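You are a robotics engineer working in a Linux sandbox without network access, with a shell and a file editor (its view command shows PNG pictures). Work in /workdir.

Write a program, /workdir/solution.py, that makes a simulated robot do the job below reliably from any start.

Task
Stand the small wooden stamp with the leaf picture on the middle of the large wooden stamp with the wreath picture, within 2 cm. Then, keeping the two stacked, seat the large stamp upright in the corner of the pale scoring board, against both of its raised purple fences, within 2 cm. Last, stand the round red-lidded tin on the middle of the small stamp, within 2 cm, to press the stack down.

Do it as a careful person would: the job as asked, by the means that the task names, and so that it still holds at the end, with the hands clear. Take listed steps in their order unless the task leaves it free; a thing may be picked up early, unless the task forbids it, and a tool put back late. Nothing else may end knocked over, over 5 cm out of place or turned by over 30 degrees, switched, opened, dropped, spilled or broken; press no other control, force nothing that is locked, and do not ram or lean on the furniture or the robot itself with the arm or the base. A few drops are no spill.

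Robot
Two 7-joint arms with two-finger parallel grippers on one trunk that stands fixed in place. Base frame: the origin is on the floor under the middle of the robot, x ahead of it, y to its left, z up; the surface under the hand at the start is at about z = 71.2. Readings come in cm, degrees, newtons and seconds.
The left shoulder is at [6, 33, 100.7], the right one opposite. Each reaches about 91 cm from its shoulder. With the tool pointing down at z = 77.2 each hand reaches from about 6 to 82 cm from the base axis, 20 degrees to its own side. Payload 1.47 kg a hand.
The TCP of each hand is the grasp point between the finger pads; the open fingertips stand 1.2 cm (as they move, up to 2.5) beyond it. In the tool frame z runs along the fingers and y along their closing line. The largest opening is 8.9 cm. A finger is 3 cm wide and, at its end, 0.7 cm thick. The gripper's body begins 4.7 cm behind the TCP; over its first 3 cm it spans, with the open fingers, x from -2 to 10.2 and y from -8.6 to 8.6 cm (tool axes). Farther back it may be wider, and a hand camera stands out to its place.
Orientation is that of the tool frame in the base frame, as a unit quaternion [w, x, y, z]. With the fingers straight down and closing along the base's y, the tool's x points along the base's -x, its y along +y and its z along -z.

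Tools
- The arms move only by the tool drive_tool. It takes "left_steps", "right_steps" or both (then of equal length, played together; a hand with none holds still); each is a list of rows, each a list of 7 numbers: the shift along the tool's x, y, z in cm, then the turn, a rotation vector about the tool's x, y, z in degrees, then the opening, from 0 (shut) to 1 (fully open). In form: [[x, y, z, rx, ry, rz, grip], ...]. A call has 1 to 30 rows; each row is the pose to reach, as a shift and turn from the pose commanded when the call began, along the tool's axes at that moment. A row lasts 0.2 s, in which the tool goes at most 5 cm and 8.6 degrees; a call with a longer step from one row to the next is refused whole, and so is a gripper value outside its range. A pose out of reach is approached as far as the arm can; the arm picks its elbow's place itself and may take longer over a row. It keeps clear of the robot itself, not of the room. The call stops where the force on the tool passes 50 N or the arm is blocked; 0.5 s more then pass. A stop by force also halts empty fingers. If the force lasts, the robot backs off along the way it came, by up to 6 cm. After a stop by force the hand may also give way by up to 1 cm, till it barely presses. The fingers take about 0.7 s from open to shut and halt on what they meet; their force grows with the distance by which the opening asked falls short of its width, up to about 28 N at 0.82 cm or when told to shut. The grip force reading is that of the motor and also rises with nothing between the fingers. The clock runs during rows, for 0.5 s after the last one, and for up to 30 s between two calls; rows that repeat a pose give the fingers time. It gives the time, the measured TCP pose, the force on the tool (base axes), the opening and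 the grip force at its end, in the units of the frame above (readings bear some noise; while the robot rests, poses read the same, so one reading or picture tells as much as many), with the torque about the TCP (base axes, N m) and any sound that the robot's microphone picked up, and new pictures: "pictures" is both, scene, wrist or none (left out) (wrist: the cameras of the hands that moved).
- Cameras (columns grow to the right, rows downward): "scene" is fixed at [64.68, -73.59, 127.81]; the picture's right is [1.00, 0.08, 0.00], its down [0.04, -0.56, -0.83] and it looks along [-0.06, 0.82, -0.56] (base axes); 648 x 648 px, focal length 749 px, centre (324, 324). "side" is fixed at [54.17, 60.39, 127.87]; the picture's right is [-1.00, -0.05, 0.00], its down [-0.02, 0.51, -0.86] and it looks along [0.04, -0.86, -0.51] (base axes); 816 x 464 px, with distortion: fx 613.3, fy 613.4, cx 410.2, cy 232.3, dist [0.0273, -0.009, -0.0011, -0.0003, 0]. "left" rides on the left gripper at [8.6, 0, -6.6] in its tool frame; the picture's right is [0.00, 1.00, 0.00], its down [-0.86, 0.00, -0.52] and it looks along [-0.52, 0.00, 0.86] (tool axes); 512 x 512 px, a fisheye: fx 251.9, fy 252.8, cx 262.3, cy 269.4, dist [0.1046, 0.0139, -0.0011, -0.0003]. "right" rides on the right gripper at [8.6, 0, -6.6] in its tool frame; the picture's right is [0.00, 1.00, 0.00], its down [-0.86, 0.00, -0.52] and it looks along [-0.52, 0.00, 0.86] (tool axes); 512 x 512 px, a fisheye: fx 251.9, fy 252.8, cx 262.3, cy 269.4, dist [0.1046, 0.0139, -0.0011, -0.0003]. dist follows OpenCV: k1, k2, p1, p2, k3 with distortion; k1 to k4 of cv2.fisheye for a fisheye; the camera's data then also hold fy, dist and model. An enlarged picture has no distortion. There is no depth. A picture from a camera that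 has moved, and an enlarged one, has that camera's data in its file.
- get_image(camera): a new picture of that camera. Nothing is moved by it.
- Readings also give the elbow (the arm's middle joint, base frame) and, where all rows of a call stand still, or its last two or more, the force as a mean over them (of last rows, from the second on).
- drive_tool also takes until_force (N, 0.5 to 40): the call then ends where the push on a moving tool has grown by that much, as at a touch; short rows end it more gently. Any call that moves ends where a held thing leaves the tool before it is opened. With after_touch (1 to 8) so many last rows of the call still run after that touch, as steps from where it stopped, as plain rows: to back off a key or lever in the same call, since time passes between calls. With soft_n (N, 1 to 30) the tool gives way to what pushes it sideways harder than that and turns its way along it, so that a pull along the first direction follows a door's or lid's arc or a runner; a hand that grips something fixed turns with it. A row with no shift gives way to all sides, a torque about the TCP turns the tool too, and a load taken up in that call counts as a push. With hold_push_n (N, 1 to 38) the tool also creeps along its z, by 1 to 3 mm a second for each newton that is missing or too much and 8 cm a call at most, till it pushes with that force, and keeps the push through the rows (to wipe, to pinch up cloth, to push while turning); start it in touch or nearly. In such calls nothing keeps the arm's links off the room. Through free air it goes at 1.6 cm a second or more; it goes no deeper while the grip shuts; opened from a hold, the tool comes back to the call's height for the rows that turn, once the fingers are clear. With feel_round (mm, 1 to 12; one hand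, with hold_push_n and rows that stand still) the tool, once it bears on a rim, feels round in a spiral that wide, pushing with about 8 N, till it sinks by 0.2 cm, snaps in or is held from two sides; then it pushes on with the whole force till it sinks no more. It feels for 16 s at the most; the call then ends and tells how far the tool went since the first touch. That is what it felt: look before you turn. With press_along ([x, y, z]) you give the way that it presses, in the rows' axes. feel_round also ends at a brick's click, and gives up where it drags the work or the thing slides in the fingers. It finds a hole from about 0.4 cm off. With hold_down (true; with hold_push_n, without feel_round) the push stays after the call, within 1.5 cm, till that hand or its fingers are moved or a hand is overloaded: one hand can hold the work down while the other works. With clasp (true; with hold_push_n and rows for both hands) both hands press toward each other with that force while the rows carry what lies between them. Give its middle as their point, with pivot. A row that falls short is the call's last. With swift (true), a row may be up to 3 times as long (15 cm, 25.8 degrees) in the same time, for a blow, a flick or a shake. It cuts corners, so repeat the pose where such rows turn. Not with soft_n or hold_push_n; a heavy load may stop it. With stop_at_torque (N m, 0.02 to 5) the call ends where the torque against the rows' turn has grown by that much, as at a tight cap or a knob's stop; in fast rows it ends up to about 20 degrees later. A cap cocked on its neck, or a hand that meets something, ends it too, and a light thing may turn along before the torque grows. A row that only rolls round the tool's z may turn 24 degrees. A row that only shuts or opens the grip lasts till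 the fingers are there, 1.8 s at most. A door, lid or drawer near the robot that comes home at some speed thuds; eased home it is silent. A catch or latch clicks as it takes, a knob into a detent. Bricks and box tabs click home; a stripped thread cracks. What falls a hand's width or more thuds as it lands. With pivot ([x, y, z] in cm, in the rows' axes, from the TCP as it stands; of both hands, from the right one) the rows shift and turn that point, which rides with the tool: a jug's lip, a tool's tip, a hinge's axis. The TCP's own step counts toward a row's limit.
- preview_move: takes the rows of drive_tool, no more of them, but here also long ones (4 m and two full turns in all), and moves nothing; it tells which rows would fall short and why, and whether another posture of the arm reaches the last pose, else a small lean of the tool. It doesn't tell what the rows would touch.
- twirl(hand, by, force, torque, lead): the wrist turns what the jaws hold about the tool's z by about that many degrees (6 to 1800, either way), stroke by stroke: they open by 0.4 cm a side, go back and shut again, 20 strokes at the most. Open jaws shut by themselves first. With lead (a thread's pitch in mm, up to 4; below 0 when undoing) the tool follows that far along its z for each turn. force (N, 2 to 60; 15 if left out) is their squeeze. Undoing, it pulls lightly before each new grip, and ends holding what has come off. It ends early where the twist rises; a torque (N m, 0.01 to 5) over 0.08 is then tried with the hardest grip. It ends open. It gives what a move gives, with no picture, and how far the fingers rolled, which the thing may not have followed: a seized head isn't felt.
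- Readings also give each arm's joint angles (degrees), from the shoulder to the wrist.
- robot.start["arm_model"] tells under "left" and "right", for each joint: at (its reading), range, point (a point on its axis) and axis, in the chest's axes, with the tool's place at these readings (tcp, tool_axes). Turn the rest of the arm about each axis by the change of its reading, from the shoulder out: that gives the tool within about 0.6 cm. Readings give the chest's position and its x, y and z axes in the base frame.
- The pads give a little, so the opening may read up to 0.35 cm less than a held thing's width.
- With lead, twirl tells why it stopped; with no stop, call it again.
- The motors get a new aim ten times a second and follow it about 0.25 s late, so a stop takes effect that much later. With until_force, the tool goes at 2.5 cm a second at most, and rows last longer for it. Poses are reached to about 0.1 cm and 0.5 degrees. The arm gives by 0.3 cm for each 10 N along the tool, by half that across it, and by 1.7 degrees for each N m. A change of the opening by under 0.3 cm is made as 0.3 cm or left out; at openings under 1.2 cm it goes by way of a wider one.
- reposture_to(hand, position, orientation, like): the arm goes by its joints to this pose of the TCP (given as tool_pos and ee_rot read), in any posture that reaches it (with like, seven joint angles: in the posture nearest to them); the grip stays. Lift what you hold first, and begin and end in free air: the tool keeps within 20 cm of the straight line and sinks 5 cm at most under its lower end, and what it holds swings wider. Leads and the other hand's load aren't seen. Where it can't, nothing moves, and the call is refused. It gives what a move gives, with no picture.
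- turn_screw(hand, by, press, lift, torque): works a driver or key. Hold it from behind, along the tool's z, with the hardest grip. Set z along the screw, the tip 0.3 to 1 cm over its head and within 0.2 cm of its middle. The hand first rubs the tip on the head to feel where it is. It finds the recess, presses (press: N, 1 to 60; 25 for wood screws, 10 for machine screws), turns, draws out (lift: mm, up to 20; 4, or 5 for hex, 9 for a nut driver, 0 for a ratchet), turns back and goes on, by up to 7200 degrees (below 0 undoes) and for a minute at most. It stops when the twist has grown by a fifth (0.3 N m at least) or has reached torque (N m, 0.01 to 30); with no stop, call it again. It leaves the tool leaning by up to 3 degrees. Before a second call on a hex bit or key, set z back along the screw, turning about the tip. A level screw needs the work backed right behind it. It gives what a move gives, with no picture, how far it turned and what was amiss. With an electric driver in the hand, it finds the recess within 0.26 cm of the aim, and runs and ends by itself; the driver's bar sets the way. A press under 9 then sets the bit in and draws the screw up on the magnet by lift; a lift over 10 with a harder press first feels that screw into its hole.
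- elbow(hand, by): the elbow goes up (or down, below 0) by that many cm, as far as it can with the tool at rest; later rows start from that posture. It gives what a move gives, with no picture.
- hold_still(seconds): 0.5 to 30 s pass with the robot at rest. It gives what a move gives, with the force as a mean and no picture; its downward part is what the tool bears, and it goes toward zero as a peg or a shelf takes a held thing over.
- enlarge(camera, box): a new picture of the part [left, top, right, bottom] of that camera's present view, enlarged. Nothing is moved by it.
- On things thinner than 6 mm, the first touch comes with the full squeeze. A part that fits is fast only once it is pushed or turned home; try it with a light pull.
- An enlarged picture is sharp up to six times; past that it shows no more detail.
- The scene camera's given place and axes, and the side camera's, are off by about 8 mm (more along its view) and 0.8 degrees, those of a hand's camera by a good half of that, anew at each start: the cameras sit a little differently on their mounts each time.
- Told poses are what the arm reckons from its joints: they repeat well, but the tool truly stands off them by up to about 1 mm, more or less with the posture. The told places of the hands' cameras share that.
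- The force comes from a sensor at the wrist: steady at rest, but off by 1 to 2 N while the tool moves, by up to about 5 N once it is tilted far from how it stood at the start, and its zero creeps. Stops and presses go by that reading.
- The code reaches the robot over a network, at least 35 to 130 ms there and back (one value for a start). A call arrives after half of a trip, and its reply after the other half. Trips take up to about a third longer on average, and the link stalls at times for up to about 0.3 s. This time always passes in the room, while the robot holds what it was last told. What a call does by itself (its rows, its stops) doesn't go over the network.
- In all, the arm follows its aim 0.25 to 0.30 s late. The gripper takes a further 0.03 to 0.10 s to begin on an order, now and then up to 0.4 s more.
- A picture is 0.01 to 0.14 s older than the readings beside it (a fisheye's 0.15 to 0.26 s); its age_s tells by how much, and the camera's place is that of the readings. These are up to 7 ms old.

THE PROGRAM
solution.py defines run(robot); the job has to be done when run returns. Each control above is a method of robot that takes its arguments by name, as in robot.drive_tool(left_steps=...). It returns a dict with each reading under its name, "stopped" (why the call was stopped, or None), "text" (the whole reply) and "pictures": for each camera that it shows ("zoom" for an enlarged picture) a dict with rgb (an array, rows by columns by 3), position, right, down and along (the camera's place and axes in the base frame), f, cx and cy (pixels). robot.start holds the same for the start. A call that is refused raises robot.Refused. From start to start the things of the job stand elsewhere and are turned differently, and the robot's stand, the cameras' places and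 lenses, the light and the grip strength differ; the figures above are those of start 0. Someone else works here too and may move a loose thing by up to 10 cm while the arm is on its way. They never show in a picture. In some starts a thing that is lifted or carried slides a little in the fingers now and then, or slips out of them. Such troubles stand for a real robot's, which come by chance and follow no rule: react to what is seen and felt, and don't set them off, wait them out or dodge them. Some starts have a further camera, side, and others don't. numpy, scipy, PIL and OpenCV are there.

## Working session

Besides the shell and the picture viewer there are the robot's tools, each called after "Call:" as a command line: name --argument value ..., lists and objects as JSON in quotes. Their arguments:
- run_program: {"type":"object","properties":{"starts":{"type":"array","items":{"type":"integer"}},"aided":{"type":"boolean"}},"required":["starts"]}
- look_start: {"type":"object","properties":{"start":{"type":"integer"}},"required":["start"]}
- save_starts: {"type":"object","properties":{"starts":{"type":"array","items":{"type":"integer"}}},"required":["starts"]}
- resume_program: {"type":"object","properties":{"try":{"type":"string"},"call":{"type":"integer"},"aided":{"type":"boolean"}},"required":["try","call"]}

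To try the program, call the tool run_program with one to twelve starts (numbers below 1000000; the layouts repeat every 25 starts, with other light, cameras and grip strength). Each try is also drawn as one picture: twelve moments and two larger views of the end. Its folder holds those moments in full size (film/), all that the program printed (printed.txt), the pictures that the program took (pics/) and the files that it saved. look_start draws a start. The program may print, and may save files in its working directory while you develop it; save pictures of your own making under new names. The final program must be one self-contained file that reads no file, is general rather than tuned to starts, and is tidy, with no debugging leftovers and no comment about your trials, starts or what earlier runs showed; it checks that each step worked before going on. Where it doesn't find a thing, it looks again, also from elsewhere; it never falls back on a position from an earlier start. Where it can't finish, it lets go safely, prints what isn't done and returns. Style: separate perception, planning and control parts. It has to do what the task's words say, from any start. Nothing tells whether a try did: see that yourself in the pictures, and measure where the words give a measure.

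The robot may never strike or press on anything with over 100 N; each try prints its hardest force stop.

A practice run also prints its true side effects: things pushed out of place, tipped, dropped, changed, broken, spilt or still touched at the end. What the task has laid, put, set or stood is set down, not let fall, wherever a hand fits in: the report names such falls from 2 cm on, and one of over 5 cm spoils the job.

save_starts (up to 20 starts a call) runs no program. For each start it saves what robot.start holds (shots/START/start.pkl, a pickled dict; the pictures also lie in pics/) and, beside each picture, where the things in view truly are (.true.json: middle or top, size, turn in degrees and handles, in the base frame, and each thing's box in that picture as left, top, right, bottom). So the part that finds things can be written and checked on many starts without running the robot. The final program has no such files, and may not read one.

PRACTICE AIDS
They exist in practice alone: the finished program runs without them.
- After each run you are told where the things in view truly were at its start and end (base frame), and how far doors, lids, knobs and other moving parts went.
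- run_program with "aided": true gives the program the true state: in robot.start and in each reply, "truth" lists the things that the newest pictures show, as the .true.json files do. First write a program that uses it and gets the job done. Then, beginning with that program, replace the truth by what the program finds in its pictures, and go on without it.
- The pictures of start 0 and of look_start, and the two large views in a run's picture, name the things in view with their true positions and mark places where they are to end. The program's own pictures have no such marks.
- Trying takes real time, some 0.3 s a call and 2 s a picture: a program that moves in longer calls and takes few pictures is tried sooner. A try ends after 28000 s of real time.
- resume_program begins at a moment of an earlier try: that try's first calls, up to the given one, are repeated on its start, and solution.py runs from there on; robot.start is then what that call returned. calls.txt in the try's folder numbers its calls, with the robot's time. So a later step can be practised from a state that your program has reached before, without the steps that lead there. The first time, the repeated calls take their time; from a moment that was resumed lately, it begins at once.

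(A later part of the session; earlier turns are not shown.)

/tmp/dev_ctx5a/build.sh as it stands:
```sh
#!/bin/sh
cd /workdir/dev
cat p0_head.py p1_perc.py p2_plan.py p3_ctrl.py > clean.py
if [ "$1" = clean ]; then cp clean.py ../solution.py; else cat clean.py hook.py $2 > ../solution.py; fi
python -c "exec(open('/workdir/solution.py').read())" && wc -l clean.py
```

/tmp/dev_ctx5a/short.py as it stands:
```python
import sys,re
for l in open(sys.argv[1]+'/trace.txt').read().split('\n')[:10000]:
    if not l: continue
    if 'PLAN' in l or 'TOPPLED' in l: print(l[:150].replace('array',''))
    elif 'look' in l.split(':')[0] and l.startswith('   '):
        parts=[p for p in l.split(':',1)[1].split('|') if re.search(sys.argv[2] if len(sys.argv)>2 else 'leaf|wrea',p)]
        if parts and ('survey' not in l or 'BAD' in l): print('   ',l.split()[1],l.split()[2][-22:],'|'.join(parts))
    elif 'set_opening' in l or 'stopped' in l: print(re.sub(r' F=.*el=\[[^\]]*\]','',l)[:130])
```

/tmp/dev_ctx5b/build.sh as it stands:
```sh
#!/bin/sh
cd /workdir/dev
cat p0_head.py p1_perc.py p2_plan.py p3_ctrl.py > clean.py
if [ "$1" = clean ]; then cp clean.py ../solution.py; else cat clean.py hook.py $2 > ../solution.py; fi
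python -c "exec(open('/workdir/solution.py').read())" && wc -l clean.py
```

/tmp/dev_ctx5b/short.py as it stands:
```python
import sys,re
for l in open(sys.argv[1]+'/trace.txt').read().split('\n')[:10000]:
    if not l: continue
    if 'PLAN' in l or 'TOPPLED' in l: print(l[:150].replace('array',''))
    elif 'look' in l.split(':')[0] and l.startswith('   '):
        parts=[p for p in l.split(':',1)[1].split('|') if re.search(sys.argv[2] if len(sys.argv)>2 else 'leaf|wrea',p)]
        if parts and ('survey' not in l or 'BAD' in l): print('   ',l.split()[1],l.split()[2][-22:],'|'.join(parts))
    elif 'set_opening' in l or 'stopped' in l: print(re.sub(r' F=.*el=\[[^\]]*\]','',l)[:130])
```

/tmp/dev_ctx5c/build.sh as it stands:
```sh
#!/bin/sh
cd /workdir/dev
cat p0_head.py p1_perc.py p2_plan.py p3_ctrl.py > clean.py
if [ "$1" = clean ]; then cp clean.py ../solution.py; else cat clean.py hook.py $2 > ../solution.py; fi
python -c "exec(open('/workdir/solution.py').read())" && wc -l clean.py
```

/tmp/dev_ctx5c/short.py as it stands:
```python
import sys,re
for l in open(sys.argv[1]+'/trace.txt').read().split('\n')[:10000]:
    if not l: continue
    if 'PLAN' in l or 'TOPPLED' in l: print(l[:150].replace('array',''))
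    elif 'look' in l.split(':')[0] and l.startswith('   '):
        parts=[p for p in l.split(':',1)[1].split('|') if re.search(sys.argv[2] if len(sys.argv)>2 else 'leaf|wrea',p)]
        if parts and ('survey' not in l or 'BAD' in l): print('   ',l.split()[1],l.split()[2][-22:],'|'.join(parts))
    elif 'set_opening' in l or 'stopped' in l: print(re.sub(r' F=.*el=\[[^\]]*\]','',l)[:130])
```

View /workdir/runs/020_start112/film.png

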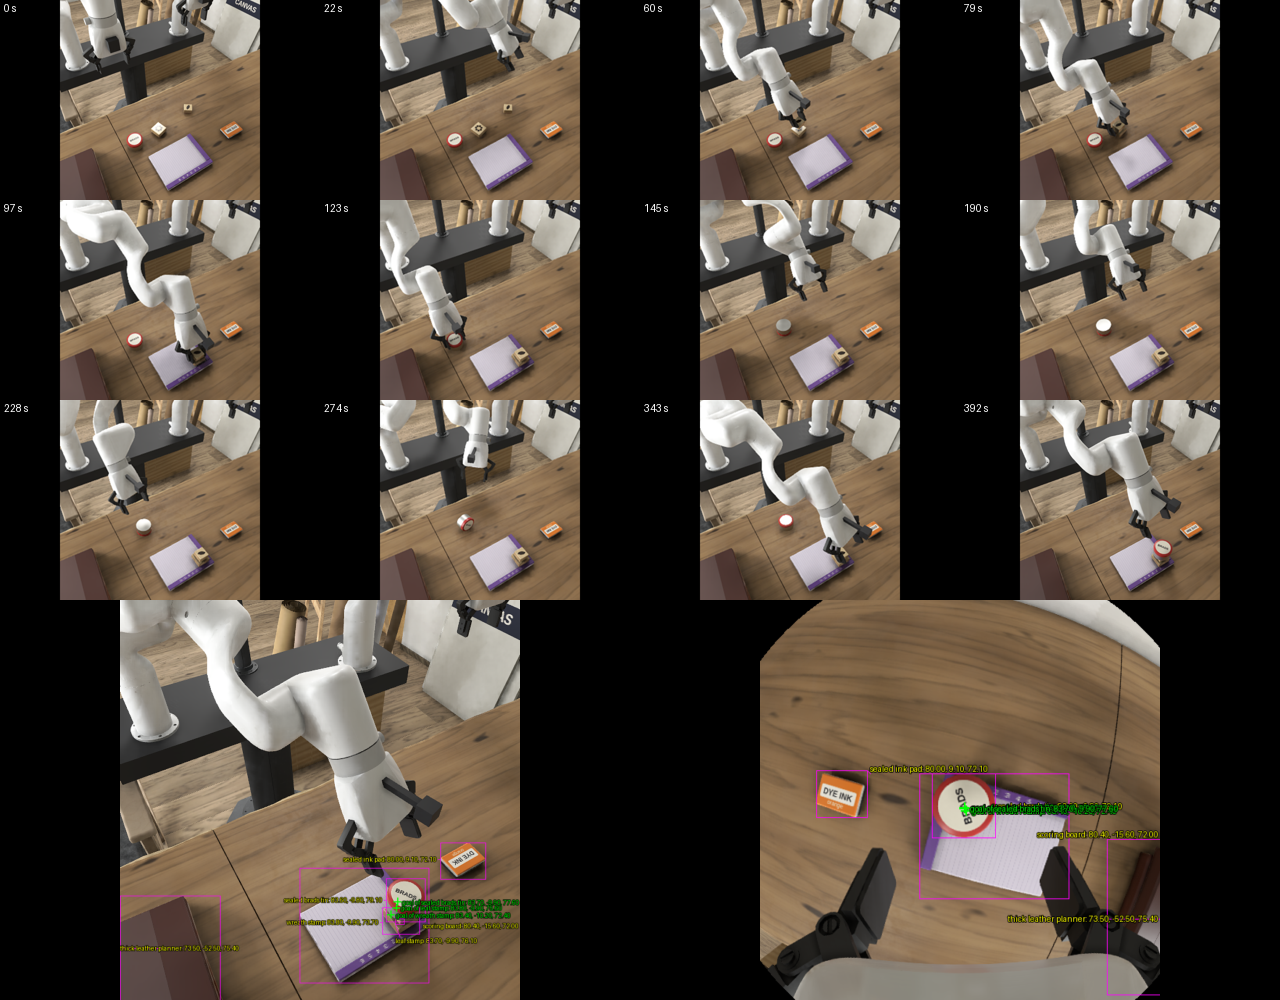

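Call:
resume_program --try "runs/016_start33" --call 253 --aided true

```text
start 33: the program ran to its end; ended at 614 s after 137 calls; force stops 0; side effects: none; picture: runs/021_start33/film.png
truly, at the start (base frame, cm): leaf stamp middle [61.7, 4.2, 72.4], turned -156.0 degrees; wreath stamp middle [58.6, -10.3, 72.4], turned 29.0 degrees; scoring board face top [70.0, -10.0, 72.4], turned -90.0 degrees; sealed brads tin middle [48.1, -21.8, 73.0], turned -65.0 degrees; scoring board middle [70.0, -10.0, 72.0], turned -90.0 degrees; sealed ink pad middle [70.0, 15.0, 72.1], turned -90.0 degrees; thick leather planner middle [68.5, -57.5, 75.4], turned -93.0 degrees
truly, at the end (base frame, cm): leaf stamp middle [73.6, -4.1, 76.1], turned -179.0 degrees; wreath stamp middle [73.7, -4.2, 73.7], turned -1.0 degrees; scoring board face top [70.3, -9.8, 72.4], turned -90.0 degrees; sealed brads tin middle [73.8, -4.1, 79.1], turned 172.0 degrees; scoring board middle [70.3, -9.8, 72.0], turned -90.0 degrees; sealed ink pad middle [70.0, 15.0, 72.1], turned -90.0 degrees; middle desk unit top drawer middle [58.4, 40.5, 60.3], slid to 0.0 (shut 0.0, open 31.3)
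truly, parts that move: middle desk unit top drawer slides from 0 (shut) to 313 (open) mm: 0 at the start, 0 to 0 on the way, 0 at the end; middle desk unit second drawer slides from 0 (shut) to 313 (open) mm: 0 at the start, 0 to 0 on the way, 0 at the end
Putting the tin aside.
Putting the tin aside.
All three steps are done.
```

```bash
cd /workdir; python dev/short.py runs/021_start33 tin | grep -v "^    [0-9]" | cut -c1-150; dev/build.sh clean; awk 'length>100' solution.py; rm -rf /tmp/dev_ctx5d; cp -r dev /tmp/dev_ctx5d
```

```text
   TOPPLED 35 5 tin ([71.0, -18.8, 74.3], 13, 172) truth (([ 70.7, -18.6,  74.2]), 50.0, 180)
   TOPPLED 62 7 tin ([70.9, -18.8, 73.9], -131, 178) truth (([ 70.7, -18.6,  74.2]), 50.0, 180)
   PLAN tin right 60>-25 h 49>-24 to [66.0, -27.5, 74.8]
67 put_aside>pick_up>set_opening t=486.9 r p=[70.73, -18.97, 75.03] o=6.15 g=22.3 
72 put_aside>leave_on_free_spot>set_down>feel t=506.5 r p=[65.98, -27.45, 74.27] o=6.15 g=22.5 stopped in row 9 (right hand): the 
73 put_aside>let_go>set_opening t=507.9 r p=[65.98, -27.45, 74.27] o=8.04 g=0.1 
   TOPPLED 101 7 tin ([65.6, -27.4, 74.2], -114, 90) truth (([ 65.2, -27. ,  74.3]), 67.0, 90)
   PLAN tin right 60>-25 h -24>-9 to [64.9, -27.0, 74.4]
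106 put_aside>pick_up>set_opening t=550.8 r p=[64.56, -26.85, 74.3] o=6.21 g=27.9 
111 put_aside>leave_on_free_spot>set_down>feel t=568.4 r p=[64.98, -27.0, 74.21] o=6.21 g=28.0 stopped in row 7 (right hand): the 
112 put_aside>let_go>set_opening t=569.9 r p=[64.98, -27.0, 74.21] o=8.07 g=0.0 
   PLAN tin right 30>30 h 21>23 to [73.8, -4.1, 80.5]
126 pick_up>set_opening t=590.7 r p=[65.05, -27.07, 74.46] o=6.21 g=23.1 
132 set_down>feel t=609.2 r p=[74.07, -4.25, 80.61] o=6.21 g=23.0 stopped in row 30 (right hand): the force on the tool changed by
133 let_go>set_opening t=610.6 r p=[74.07, -4.25, 80.61] o=8.01 g=0.0 
1451 clean.py
```

Call:
run_program --starts '[124,212,237,200,201,202,203,204,205,206,207,208]' --aided false

```text
start 124: the program ran to its end; ended at 140 s after 75 calls; force stops 0; side effects: none; picture: runs/022_start124/film.png
truly, at the start (base frame, cm): leaf stamp middle [54.6, 5.0, 72.4], turned 128.0 degrees; wreath stamp middle [52.5, -4.3, 72.4], turned 37.0 degrees; scoring board face top [78.3, -10.0, 72.4], turned -90.0 degrees; sealed brads tin middle [58.8, -27.9, 73.0], turned 144.0 degrees; sealed ink pad middle [78.3, 15.0, 72.1], turned -90.0 degrees; scoring board middle [78.3, -10.0, 72.0], turned -90.0 degrees
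truly, at the end (base frame, cm): leaf stamp middle [82.0, -4.2, 76.1], turned 90.0 degrees; wreath stamp middle [82.0, -4.2, 73.7], turned 0.0 degrees; scoring board face top [78.6, -9.9, 72.4], turned -90.0 degrees; sealed brads tin middle [82.1, -4.2, 79.1], turned 156.0 degrees; scoring board middle [78.6, -9.9, 72.0], turned -90.0 degrees; sealed ink pad middle [78.3, 15.0, 72.1], turned -90.0 degrees; jute pouch middle [113.5, -6.1, 102.4], turned -90.0 degrees; middle desk unit top drawer middle [58.4, 40.5, 60.3], slid to 0.0 (shut 0.0, open 31.3); jute pouch middle [113.5, -25.8, 102.0], turned -90.0 degrees; jute pouch middle [113.5, 15.8, 102.2], turned -90.0 degrees
truly, parts that move: middle desk unit top drawer slides from 0 (shut) to 313 (open) mm: 0 at the start, 0 to 0 on the way, 0 at the end
All three steps are done.

start 212: the program ran to its end; ended at 288 s after 185 calls; force stops 0; side effects: none; picture: runs/022_start212/film.png
truly, at the start (base frame, cm): leaf stamp middle [61.9, 0.5, 72.4], turned -124.0 degrees; wreath stamp middle [64.9, -16.2, 72.4], turned 18.0 degrees; scoring board face top [80.0, -15.9, 72.4], turned -90.0 degrees; sealed brads tin middle [65.3, -27.0, 73.0], turned 89.0 degrees; thick leather planner middle [73.5, -52.5, 75.4], turned -93.0 degrees; thin leather planner middle [72.0, -53.0, 72.5], turned -91.0 degrees; scoring board middle [80.0, -15.9, 72.0], turned -90.0 degrees; sealed ink pad middle [80.0, 9.1, 72.1], turned -90.0 degrees
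truly, at the end (base frame, cm): leaf stamp middle [84.0, -9.9, 76.1], turned -89.0 degrees; wreath stamp middle [83.7, -10.1, 73.7], turned 0.0 degrees; scoring board face top [80.3, -15.8, 72.4], turned -90.0 degrees; sealed brads tin middle [84.1, -9.9, 79.1], turned 94.0 degrees; scoring board middle [80.3, -15.8, 72.0], turned -90.0 degrees; sealed ink pad middle [80.0, 9.1, 72.1], turned -90.0 degrees; middle desk unit top drawer middle [63.4, 45.5, 60.3], slid to 0.0 (shut 0.0, open 31.3); thick leather planner middle [73.5, -52.5, 75.4], turned -93.0 degrees
truly, parts that move: middle desk unit top drawer slides from 0 (shut) to 313 (open) mm: 0 at the start, 0 to 0 on the way, 0 at the end
Setback: stopped in row 5 (right hand): the held thing left the tool; the commanded pose is now the measured one.
Setback: stopped in row 15 (right hand): the held thing left the tool; the commanded pose is now the measured one.
Setback: stopped in row 5 (right hand): the held thing left the tool; the commanded pose is now the measured one.
Setback: stopped in row 5 (right hand): the held thing left the tool; the commanded pose is now the measured one.
All three steps are done.

start 237: the program ran to its end; ended at 154 s after 86 calls; force stops 0; side effects: none; picture: runs/022_start237/film.png
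truly, at the start (base frame, cm): leaf stamp middle [61.9, 0.5, 72.4], turned -124.0 degrees; wreath stamp middle [64.9, -16.2, 72.4], turned 18.0 degrees; scoring board face top [80.0, -15.9, 72.4], turned -90.0 degrees; sealed brads tin middle [65.3, -27.0, 73.0], turned 89.0 degrees; thick leather planner middle [73.5, -52.5, 75.4], turned -93.0 degrees; thin leather planner middle [72.0, -53.0, 72.5], turned -91.0 degrees; scoring board middle [80.0, -15.9, 72.0], turned -90.0 degrees
truly, at the end (base frame, cm): leaf stamp middle [83.6, -9.7, 76.1], turned -179.0 degrees; wreath stamp middle [83.5, -9.9, 73.7], turned 0.0 degrees; scoring board face top [80.2, -15.6, 72.4], turned -90.0 degrees; sealed brads tin middle [83.7, -9.7, 79.1], turned 99.0 degrees; scoring board middle [80.2, -15.6, 72.0], turned -90.0 degrees; sealed ink pad middle [80.0, 9.1, 72.1], turned -90.0 degrees; middle desk unit top drawer middle [63.4, 45.5, 60.3], slid to 0.0 (shut 0.0, open 31.3)
truly, parts that move: middle desk unit top drawer slides from 0 (shut) to 313 (open) mm: 0 at the start, 0 to 0 on the way, 0 at the end
Setback: the leaf stamp is not where it was.
All three steps are done.

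start 200: the program ran to its end; ended at 144 s after 76 calls; force stops 0; side effects: none; picture: runs/022_start200/film.png
truly, at the start (base frame, cm): leaf stamp middle [56.5, 5.8, 72.4], turned 139.0 degrees; wreath stamp middle [56.7, -4.0, 72.4], turned -141.0 degrees; scoring board face top [81.9, -5.0, 72.4], turned -90.0 degrees; sealed brads tin middle [75.5, -25.7, 73.0], turned 128.0 degrees; sealed ink pad middle [81.9, 20.0, 72.1], turned -90.0 degrees; thick leather planner middle [68.5, -52.5, 75.4], turned -93.0 degrees; thin leather planner middle [67.0, -53.0, 72.5], turned -91.0 degrees; middle desk unit top drawer middle [58.4, 45.5, 60.3], slid to 0.0 (shut 0.0, open 31.3); scoring board middle [81.9, -5.0, 72.0], turned -90.0 degrees
truly, at the end (base frame, cm): leaf stamp middle [85.6, 0.8, 76.1], turned 90.0 degrees; wreath stamp middle [85.6, 0.8, 73.7], turned -180.0 degrees; scoring board face top [82.2, -4.8, 72.4], turned -90.0 degrees; sealed brads tin middle [85.6, 1.0, 79.1], turned 145.0 degrees; scoring board middle [82.2, -4.8, 72.0], turned -90.0 degrees; sealed ink pad middle [81.9, 20.0, 72.1], turned -90.0 degrees; jute pouch middle [113.5, -1.1, 102.4], turned -90.0 degrees
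truly, parts that move: middle desk unit top drawer slides from 0 (shut) to 313 (open) mm: 0 at the start, 0 to 0 on the way, 0 at the end
All three steps are done.

start 201: the program ran to its end; ended at 251 s after 160 calls; force stops 0; side effects: none; picture: runs/022_start201/film.png
truly, at the start (base frame, cm): leaf stamp middle [68.3, -2.5, 72.4], turned 162.0 degrees; wreath stamp middle [61.3, -5.4, 72.4], turned -166.0 degrees; scoring board face top [81.4, -10.0, 72.4], turned -90.0 degrees; sealed brads tin middle [50.0, -28.9, 73.0], turned -105.0 degrees; sealed ink pad middle [81.4, 15.0, 72.1], turned -90.0 degrees; scoring board middle [81.4, -10.0, 72.0], turned -90.0 degrees; middle desk unit top drawer middle [58.4, 40.5, 60.3], slid to 0.0 (shut 0.0, open 31.3)
truly, at the end (base frame, cm): leaf stamp middle [85.1, -4.0, 76.1], turned 180.0 degrees; wreath stamp middle [85.0, -4.1, 73.7], turned 180.0 degrees; scoring board face top [81.6, -9.7, 72.4], turned -90.0 degrees; sealed brads tin middle [85.1, -4.0, 79.1], turned 145.0 degrees; scoring board middle [81.6, -9.7, 72.0], turned -90.0 degrees; sealed ink pad middle [81.4, 15.0, 72.1], turned -90.0 degrees; jute pouch middle [113.5, -25.8, 102.0], turned -90.0 degrees
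truly, parts that move: middle desk unit top drawer slides from 0 (shut) to 313 (open) mm: 0 at the start, 0 to 0 on the way, 0 at the end
Setback: the fingers did not take the leaf stamp.
Setback: stopped in row 19 (right hand): the held thing left the tool; the commanded pose is now the measured one.
Setback: stopped in row 11 (right hand): the held thing left the tool; the commanded pose is now the measured one.
Setback: stopped in row 7 (right hand): the held thing left the tool; the commanded pose is now the measured one.
All three steps are done.

start 202: the program ran to its end; ended at 305 s after 196 calls; force stops 0; side effects: none; picture: runs/022_start202/film.png
truly, at the start (base frame, cm): leaf stamp middle [71.6, 8.2, 72.4], turned -73.0 degrees; wreath stamp middle [58.1, -3.9, 72.4], turned -160.0 degrees; scoring board face top [78.9, -5.0, 72.4], turned -90.0 degrees; sealed brads tin middle [60.7, -27.7, 73.0], turned -139.0 degrees
truly, at the end (base frame, cm): leaf stamp middle [82.8, 1.3, 76.1], turned -89.0 degrees; wreath stamp middle [82.6, 0.9, 73.7], turned -91.0 degrees; scoring board face top [79.2, -4.7, 72.4], turned -91.0 degrees; sealed brads tin middle [83.0, 1.4, 79.1], turned -113.0 degrees; scoring board middle [79.2, -4.7, 72.0], turned -91.0 degrees; sealed ink pad middle [78.9, 20.0, 72.1], turned -90.0 degrees; felt pen middle [111.2, 1.8, 101.7], turned -52.0 degrees; felt pen middle [111.2, 0.3, 101.7], turned 122.0 degrees; felt pen middle [112.8, 2.5, 101.1], turned -117.0 degrees; jute pouch middle [113.5, -1.1, 102.4], turned -90.0 degrees; thick leather planner middle [68.5, -52.5, 75.4], turned -93.0 degrees; thin leather planner middle [67.0, -53.0, 72.5], turned -91.0 degrees; jute pouch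 middle [113.5, 20.8, 102.2], turned -90.0 degrees
truly, parts that move: middle desk unit top drawer slides from 0 (shut) to 313 (open) mm: 0 at the start, 0 to 0 on the way, 0 at the end
Setback: the leaf stamp is not where it was.
Setback: stopped in row 14 (left hand): the held thing left the tool; the commanded pose is now the measured one.
Setback: stopped in row 10 (left hand): the held thing left the tool; the commanded pose is now the measured one.
All three steps are done.

start 203: the program ran to its end; ended at 143 s after 76 calls; force stops 0; side effects: none; picture: runs/022_start203/film.png
truly, at the start (base frame, cm): leaf stamp middle [65.4, 3.2, 72.4], turned 2.0 degrees; wreath stamp middle [60.7, -5.4, 72.4], turned -116.0 degrees; scoring board face top [75.0, -12.7, 72.4], turned -90.0 degrees; sealed brads tin middle [44.5, -14.8, 73.0], turned -79.0 degrees; sealed ink pad middle [75.0, 12.3, 72.1], turned -90.0 degrees; middle desk unit top drawer middle [58.4, 40.5, 60.3], slid to 0.0 (shut 0.0, open 31.3); scoring board middle [75.0, -12.7, 72.0], turned -90.0 degrees; thick leather planner middle [68.5, -57.5, 75.4], turned -93.0 degrees; middle desk unit second drawer middle [58.0, 40.5, 53.5], slid to 0.0 (shut 0.0, open 31.3)
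truly, at the end (base frame, cm): leaf stamp middle [78.7, -6.7, 76.1], turned -1.0 degrees; wreath stamp middle [78.7, -6.6, 73.7], turned 179.0 degrees; scoring board face top [75.3, -12.3, 72.4], turned -91.0 degrees; sealed brads tin middle [78.8, -6.6, 79.1], turned -85.0 degrees; scoring board middle [75.3, -12.3, 72.0], turned -91.0 degrees; sealed ink pad middle [75.0, 12.3, 72.1], turned -90.0 degrees; jute pouch middle [113.5, -6.1, 102.4], turned -90.0 degrees; middle desk unit top drawer middle [58.4, 40.5, 60.3], slid to 0.0 (shut 0.0, open 31.3); coloured pencil middle [111.0, 12.9, 102.0], turned -146.0 degrees; coloured pencil middle [111.6, 12.2, 101.9], turned -155.0 degrees; felt pen middle [112.1, -29.3, 100.8], turned 179.0 degrees; coloured pencil middle [111.1, 14.9, 102.0], turned -133.0 degrees; coloured pencil middle [112.3, 13.6, 101.7], turned 143.0 degrees
truly, parts that move: middle desk unit top drawer slides from 0 (shut) to 313 (open) mm: 0 at the start, 0 to 0 on the way, 0 at the end; middle desk unit second drawer slides from 0 (shut) to 313 (open) mm: 0 at the start, 0 to 0 on the way, 0 at the end
All three steps are done.

start 204: the program ran to its end; ended at 174 s after 106 calls; force stops 0; side effects: none; picture: runs/022_start204/film.png
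truly, at the start (base frame, cm): leaf stamp middle [72.6, 12.8, 72.4], turned 138.0 degrees; wreath stamp middle [58.8, 6.4, 72.4], turned -50.0 degrees; scoring board face top [81.9, -5.0, 72.4], turned -90.0 degrees; sealed brads tin middle [52.8, -19.3, 73.0], turned 146.0 degrees; sealed ink pad middle [81.9, 20.0, 72.1], turned -90.0 degrees; middle desk unit top drawer middle [58.4, 45.5, 60.3], slid to 0.0 (shut 0.0, open 31.3)
truly, at the end (base frame, cm): leaf stamp middle [85.7, 0.8, 76.1], turned 90.0 degrees; wreath stamp middle [85.6, 0.7, 73.7], turned -90.0 degrees; scoring board face top [82.2, -4.9, 72.4], turned -91.0 degrees; sealed brads tin middle [85.8, 0.9, 79.1], turned 154.0 degrees; scoring board middle [82.2, -4.9, 72.0], turned -91.0 degrees; sealed ink pad middle [81.9, 20.0, 72.1], turned -90.0 degrees; jute pouch middle [113.5, -1.1, 102.4], turned -90.0 degrees; middle desk unit top drawer middle [58.4, 45.5, 60.3], slid to 0.0 (shut 0.0, open 31.3)
truly, parts that move: middle desk unit top drawer slides from 0 (shut) to 313 (open) mm: 0 at the start, 0 to 0 on the way, 0 at the end
Setback: the leaf stamp is not where it was.
All three steps are done.

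start 205: the program ran to its end; ended at 216 s after 116 calls; force stops 0; side effects: none; picture: runs/022_start205/film.png
truly, at the start (base frame, cm): leaf stamp middle [53.3, 0.8, 72.4], turned 126.0 degrees; wreath stamp middle [61.6, -13.1, 72.4], turned 119.0 degrees; scoring board face top [75.0, -18.4, 72.4], turned -90.0 degrees; sealed brads tin middle [43.9, -30.2, 73.0], turned -55.0 degrees; sealed ink pad middle [75.0, 6.6, 72.1], turned -90.0 degrees; scoring board middle [75.0, -18.4, 72.0], turned -90.0 degrees; thick leather planner middle [68.5, -57.5, 75.4], turned -93.0 degrees
truly, at the end (base frame, cm): leaf stamp middle [78.7, -12.6, 76.1], turned 90.0 degrees; wreath stamp middle [78.6, -12.6, 73.7], turned 90.0 degrees; scoring board face top [75.2, -18.3, 72.4], turned -90.0 degrees; sealed brads tin middle [78.7, -12.6, 79.1], turned -14.0 degrees; scoring board middle [75.2, -18.3, 72.0], turned -90.0 degrees; sealed ink pad middle [75.0, 6.6, 72.1], turned -90.0 degrees; middle desk unit top drawer middle [58.4, 40.5, 60.3], slid to 0.0 (shut 0.0, open 31.3)
truly, parts that move: middle desk unit top drawer slides from 0 (shut) to 313 (open) mm: 0 at the start, 0 to 0 on the way, 0 at the end
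Setback: the fingers did not take the leaf stamp.
Setback: the arm fell short of its aim.
All three steps are done.

start 206: the program ran to its end; ended at 218 s after 132 calls; force stops 0; side effects: none; picture: runs/022_start206/film.png
truly, at the start (base frame, cm): leaf stamp middle [57.5, 10.5, 72.4], turned -142.0 degrees; wreath stamp middle [55.3, -0.7, 72.4], turned -133.0 degrees; scoring board face top [69.8, -5.0, 72.4], turned -90.0 degrees; sealed brads tin middle [61.8, -27.0, 73.0], turned -82.0 degrees; sealed ink pad middle [69.8, 20.0, 72.1], turned -90.0 degrees
truly, at the end (base frame, cm): leaf stamp middle [73.6, 0.9, 76.1], turned -180.0 degrees; wreath stamp middle [73.6, 0.8, 73.7], turned -180.0 degrees; scoring board face top [70.2, -4.9, 72.4], turned -90.0 degrees; sealed brads tin middle [73.7, 0.9, 79.1], turned -83.0 degrees; scoring board middle [70.2, -4.9, 72.0], turned -90.0 degrees; sealed ink pad middle [69.8, 20.0, 72.1], turned -90.0 degrees; middle desk unit top drawer middle [58.4, 45.5, 60.3], slid to 0.0 (shut 0.0, open 31.3); jute pouch middle [113.5, -1.1, 102.4], turned -90.0 degrees
truly, parts that move: middle desk unit top drawer slides from 0 (shut) to 313 (open) mm: 0 at the start, 0 to 0 on the way, 0 at the end; middle desk unit second drawer slides from 0 (shut) to 313 (open) mm: 0 at the start, 0 to 0 on the way, 0 at the end
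Setback: stopped in row 5 (right hand): the held thing left the tool; the commanded pose is now the measured one.
Setback: stopped in row 13 (right hand): the held thing left the tool; the commanded pose is now the measured one.
All three steps are done.

start 207: the program ran to its end; ended at 138 s after 76 calls; force stops 0; side effects: none; picture: runs/022_start207/film.png
truly, at the start (base frame, cm): leaf stamp middle [68.8, 6.3, 72.4], turned -152.0 degrees; wreath stamp middle [64.4, -7.4, 72.4], turned 98.0 degrees; scoring board face top [78.4, -10.0, 72.4], turned -90.0 degrees; sealed brads tin middle [81.3, -25.0, 73.0], turned 90.0 degrees; scoring board middle [78.4, -10.0, 72.0], turned -90.0 degrees; thick leather planner middle [68.5, -57.5, 75.4], turned -93.0 degrees
truly, at the end (base frame, cm): leaf stamp middle [82.0, -4.4, 76.1], turned 180.0 degrees; wreath stamp middle [81.9, -4.4, 73.7], turned 90.0 degrees; scoring board face top [78.6, -9.9, 72.4], turned -90.0 degrees; sealed brads tin middle [82.1, -4.3, 79.1], turned 104.0 degrees; scoring board middle [78.6, -9.9, 72.0], turned -90.0 degrees; sealed ink pad middle [78.4, 15.0, 72.1], turned -90.0 degrees; middle desk unit top drawer middle [58.4, 40.5, 60.3], slid to 0.0 (shut 0.0, open 31.3)
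truly, parts that move: middle desk unit top drawer slides from 0 (shut) to 313 (open) mm: 0 at the start, 0 to 0 on the way, 0 at the end; middle desk unit second drawer slides from 0 (shut) to 313 (open) mm: 0 at the start, 0 to 0 on the way, 0 at the end
All three steps are done.

start 208: the program ran to its end; ended at 470 s after 314 calls; force stops 0; side effects: none; picture: runs/022_start208/film.png
truly, at the start (base frame, cm): leaf stamp middle [61.7, 4.2, 72.4], turned -156.0 degrees; wreath stamp middle [58.6, -10.3, 72.4], turned 29.0 degrees; scoring board face top [70.0, -10.0, 72.4], turned -90.0 degrees; sealed brads tin middle [48.1, -21.8, 73.0], turned -65.0 degrees; sealed ink pad middle [70.0, 15.0, 72.1], turned -90.0 degrees; scoring board middle [70.0, -10.0, 72.0], turned -90.0 degrees; middle desk unit top drawer middle [58.4, 40.5, 60.3], slid to 0.0 (shut 0.0, open 31.3)
truly, at the end (base frame, cm): leaf stamp middle [73.6, -4.0, 76.1], turned -180.0 degrees; wreath stamp middle [73.6, -4.2, 73.7], turned 0.0 degrees; scoring board face top [70.3, -9.9, 72.4], turned -90.0 degrees; sealed brads tin middle [73.6, -3.9, 79.1], turned -14.0 degrees; scoring board middle [70.3, -9.9, 72.0], turned -90.0 degrees; sealed ink pad middle [70.0, 15.0, 72.1], turned -90.0 degrees
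truly, parts that move: middle desk unit top drawer slides from 0 (shut) to 313 (open) mm: 0 at the start, 0 to 0 on the way, 0 at the end
Setback: stopped in row 23 (right hand): the held thing left the tool; the commanded pose is now the measured one.
Setback: stopped in row 10 (right hand): the held thing left the tool; the commanded pose is now the measured one.
Setback: stopped in row 6 (right hand): the held thing left the tool; the commanded pose is now the measured one.
Setback: stopped in row 15 (right hand): the held thing left the tool; the commanded pose is now the measured one.
Setback: stopped in row 9 (right hand): the held thing left the tool; the commanded pose is now the measured one.
Setback: stopped in row 6 (right hand): the held thing left the tool; the commanded pose is now the measured one.
Putting the tin aside.
Putting the tin aside.
All three steps are done.
```

View /workdir/runs/022_start205/film.png

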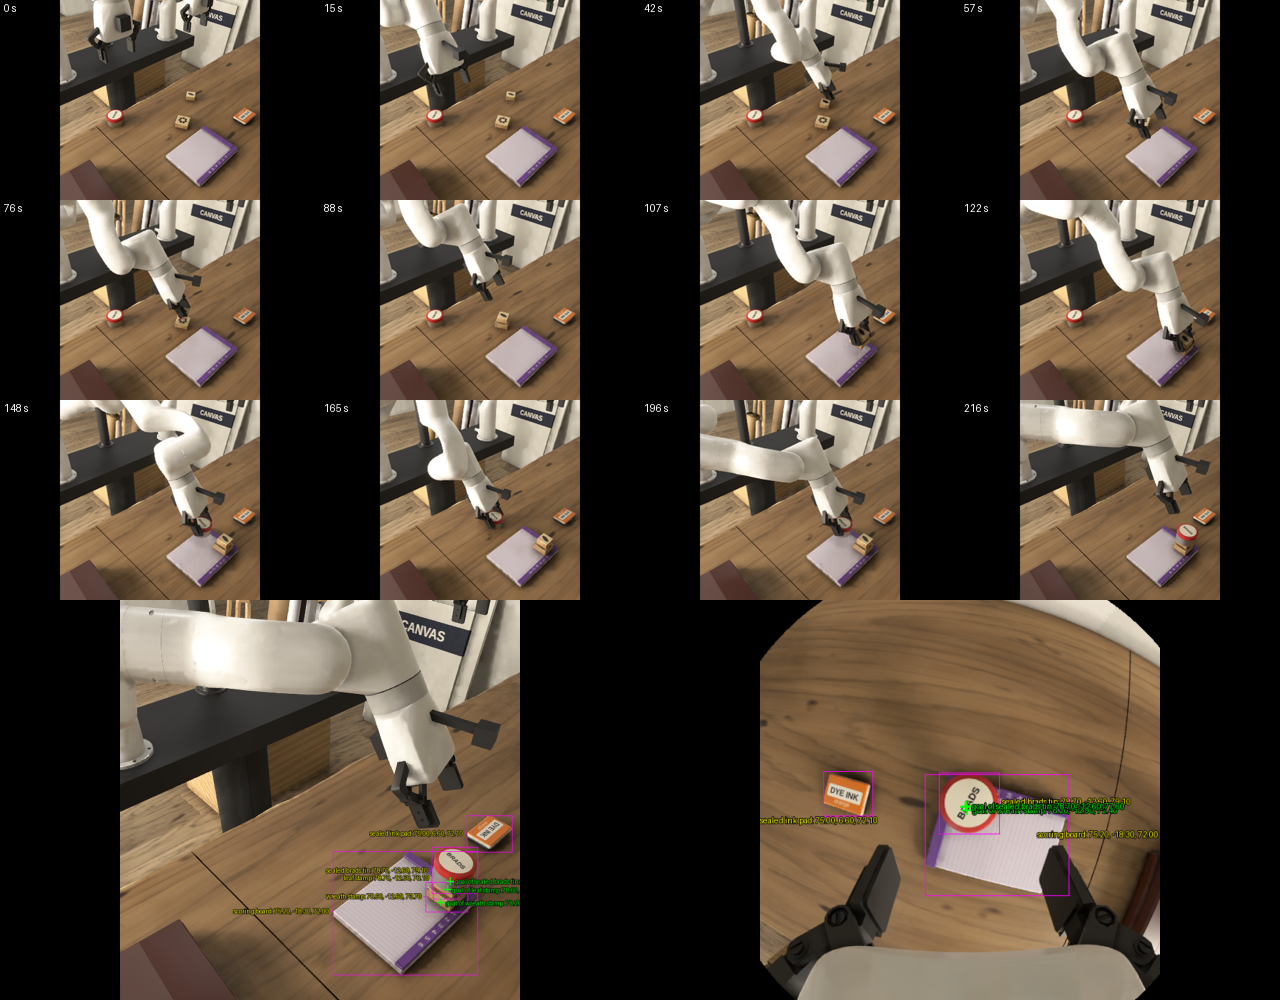

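```bash
cd /workdir; sed -n 17,75p runs/022_start205/calls.txt | tr '\n' ';'; python - <<'EOF'
import cv2,glob,numpy as np
F=sorted(glob.glob('/workdir/runs/022_start208/film/*.png'))
ims=[cv2.resize(cv2.imread(f),(400,400)) for f in F[4:]]
cv2.imwrite('/workdir/dev/m.png',np.vstack([np.hstack(ims[:4]),np.hstack(ims[4:])])); print(F[4:])
EOF
```

```text
17 22.5 s get_image;18 33.9 s preview_move;19 35.6 s drive_tool;20 35.7 s get_image;21 38.2 s drive_tool;22 41.6 s drive_tool;23 41.8 s get_image;24 44.5 s drive_tool;25 45.9 s drive_tool;26 48.0 s drive_tool;27 48.2 s preview_move;28 51.5 s drive_tool;29 51.6 s get_image;30 52.7 s preview_move;31 56.7 s drive_tool;32 56.8 s get_image;33 58.0 s preview_move;34 60.5 s drive_tool;35 60.6 s get_image;36 62.7 s drive_tool;37 66.0 s drive_tool;38 66.1 s get_image;39 68.8 s drive_tool;40 72.3 s drive_tool;41 72.4 s get_image;42 76.0 s drive_tool;43 76.1 s get_image;44 78.1 s drive_tool;45 83.2 s drive_tool;46 84.7 s drive_tool;47 86.8 s drive_tool;48 86.9 s preview_move;49 88.2 s drive_tool;50 88.4 s get_image;51 90.0 s preview_move;52 91.5 s drive_tool;53 91.6 s get_image;54 94.0 s drive_tool;55 97.3 s drive_tool;56 97.4 s get_image;57 100.1 s drive_tool;58 103.4 s drive_tool;59 103.5 s get_image;60 106.5 s drive_tool;61 106.7 s get_image;62 108.7 s drive_tool;63 114.7 s drive_tool;64 116.0 s drive_tool;65 119.3 s drive_tool;66 120.4 s drive_tool;67 121.8 s drive_tool;68 123.3 s drive_tool;69 125.4 s drive_tool;70 125.5 s preview_move;71 127.0 s drive_tool;72 127.2 s get_image;73 129.1 s preview_move;74 132.4 s drive_tool;75 132.6 s get_image;['/workdir/runs/022_start208/film/04_105s.png', '/workdir/runs/022_start208/film/05_137s.png', '/workdir/runs/022_start208/film/06_161s.png', '/workdir/runs/022_start208/film/07_206s.png',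 '/workdir/runs/022_start208/film/08_260s.png', '/workdir/runs/022_start208/film/09_324s.png', '/workdir/runs/022_start208/film/10_385s.png', '/workdir/runs/022_start208/film/11_470s.png']
```

View /workdir/dev/m.png

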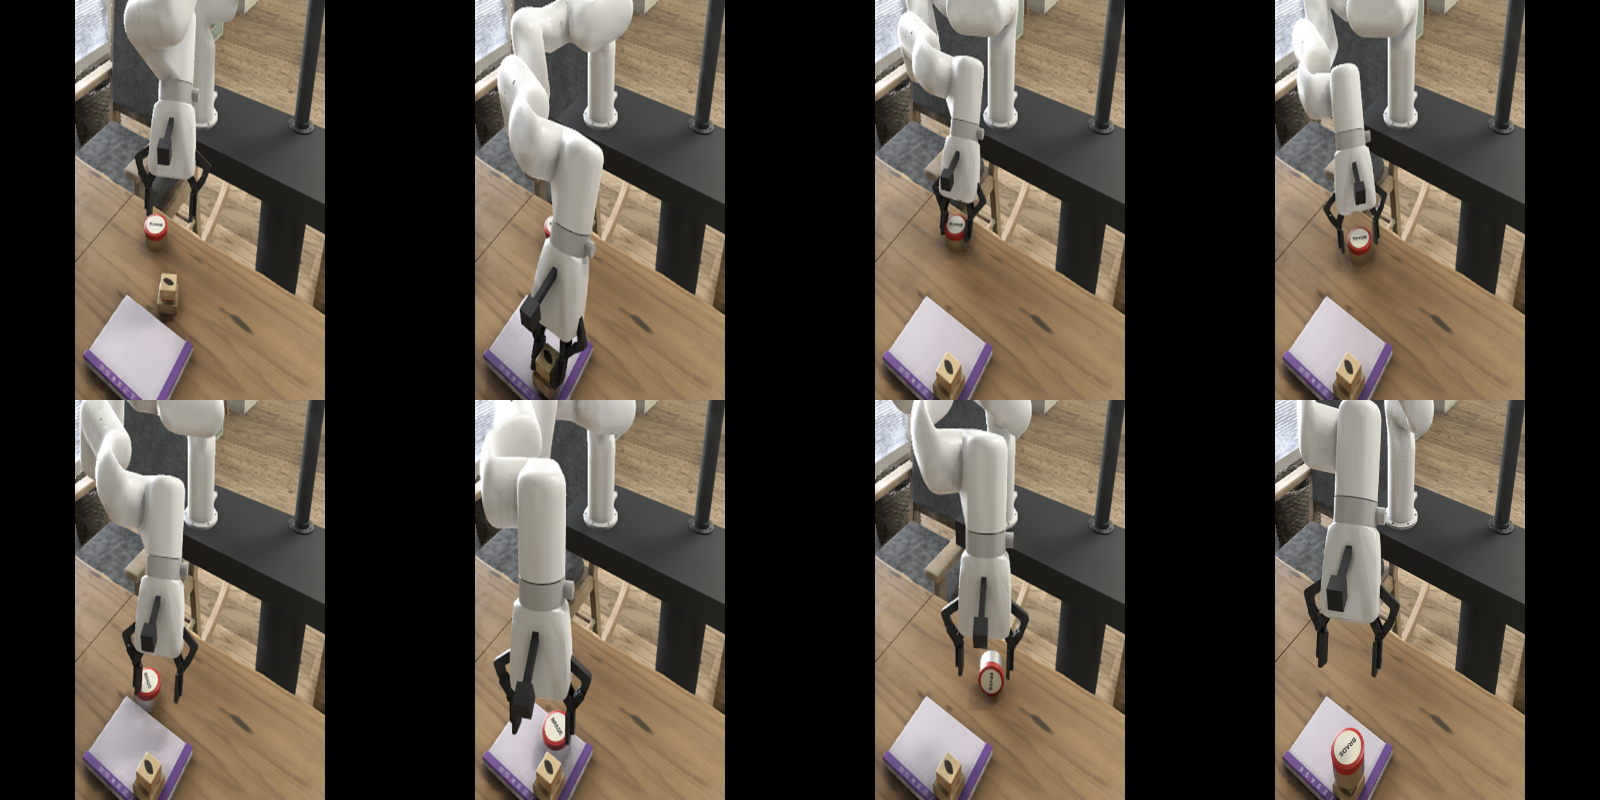

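```bash
cd /workdir && wc -l solution.py && python3 -c "import ast;ast.parse(open('solution.py').read());print('ok')" && grep -n -i -E "open\(|pickle|truth|imwrite|\.save|debug|start [0-9]+|trial" solution.py; ls runs | tail -20; md5sum solution.py
```

```text
1451 solution.py
ok
169:# The rounds of the search for a toppled pose: trials kept, their scatter, and whether they may tip.
455:    trials = [pose for z in heights for pose in candidates(kind, view, image, z, area)]
456:    fits = [fit_edges(kind, view, image, pose) for pose in trials + ([guess] if guess else [])]
588:    trials = [best(states_showing(kind, face, spot, floor_under(spot)))
595:        trials.sort(key=lambda trial: -trial[0])
596:        trials = [best(state + steps) for _, state in trials[:count]]
597:    score, state = max(trials, key=lambda trial: trial[0], default=(0.0, None))
018_start119
018_start120
018_start121
018_start122
018_start123
019_start112
020_start112
021_start33
022_start124
022_start200
022_start201
022_start202
022_start203
022_start204
022_start205
022_start206
022_start207
022_start208
022_start212
022_start237
3acefa8b9bed7b83091dc7280c491051  solution.py
```

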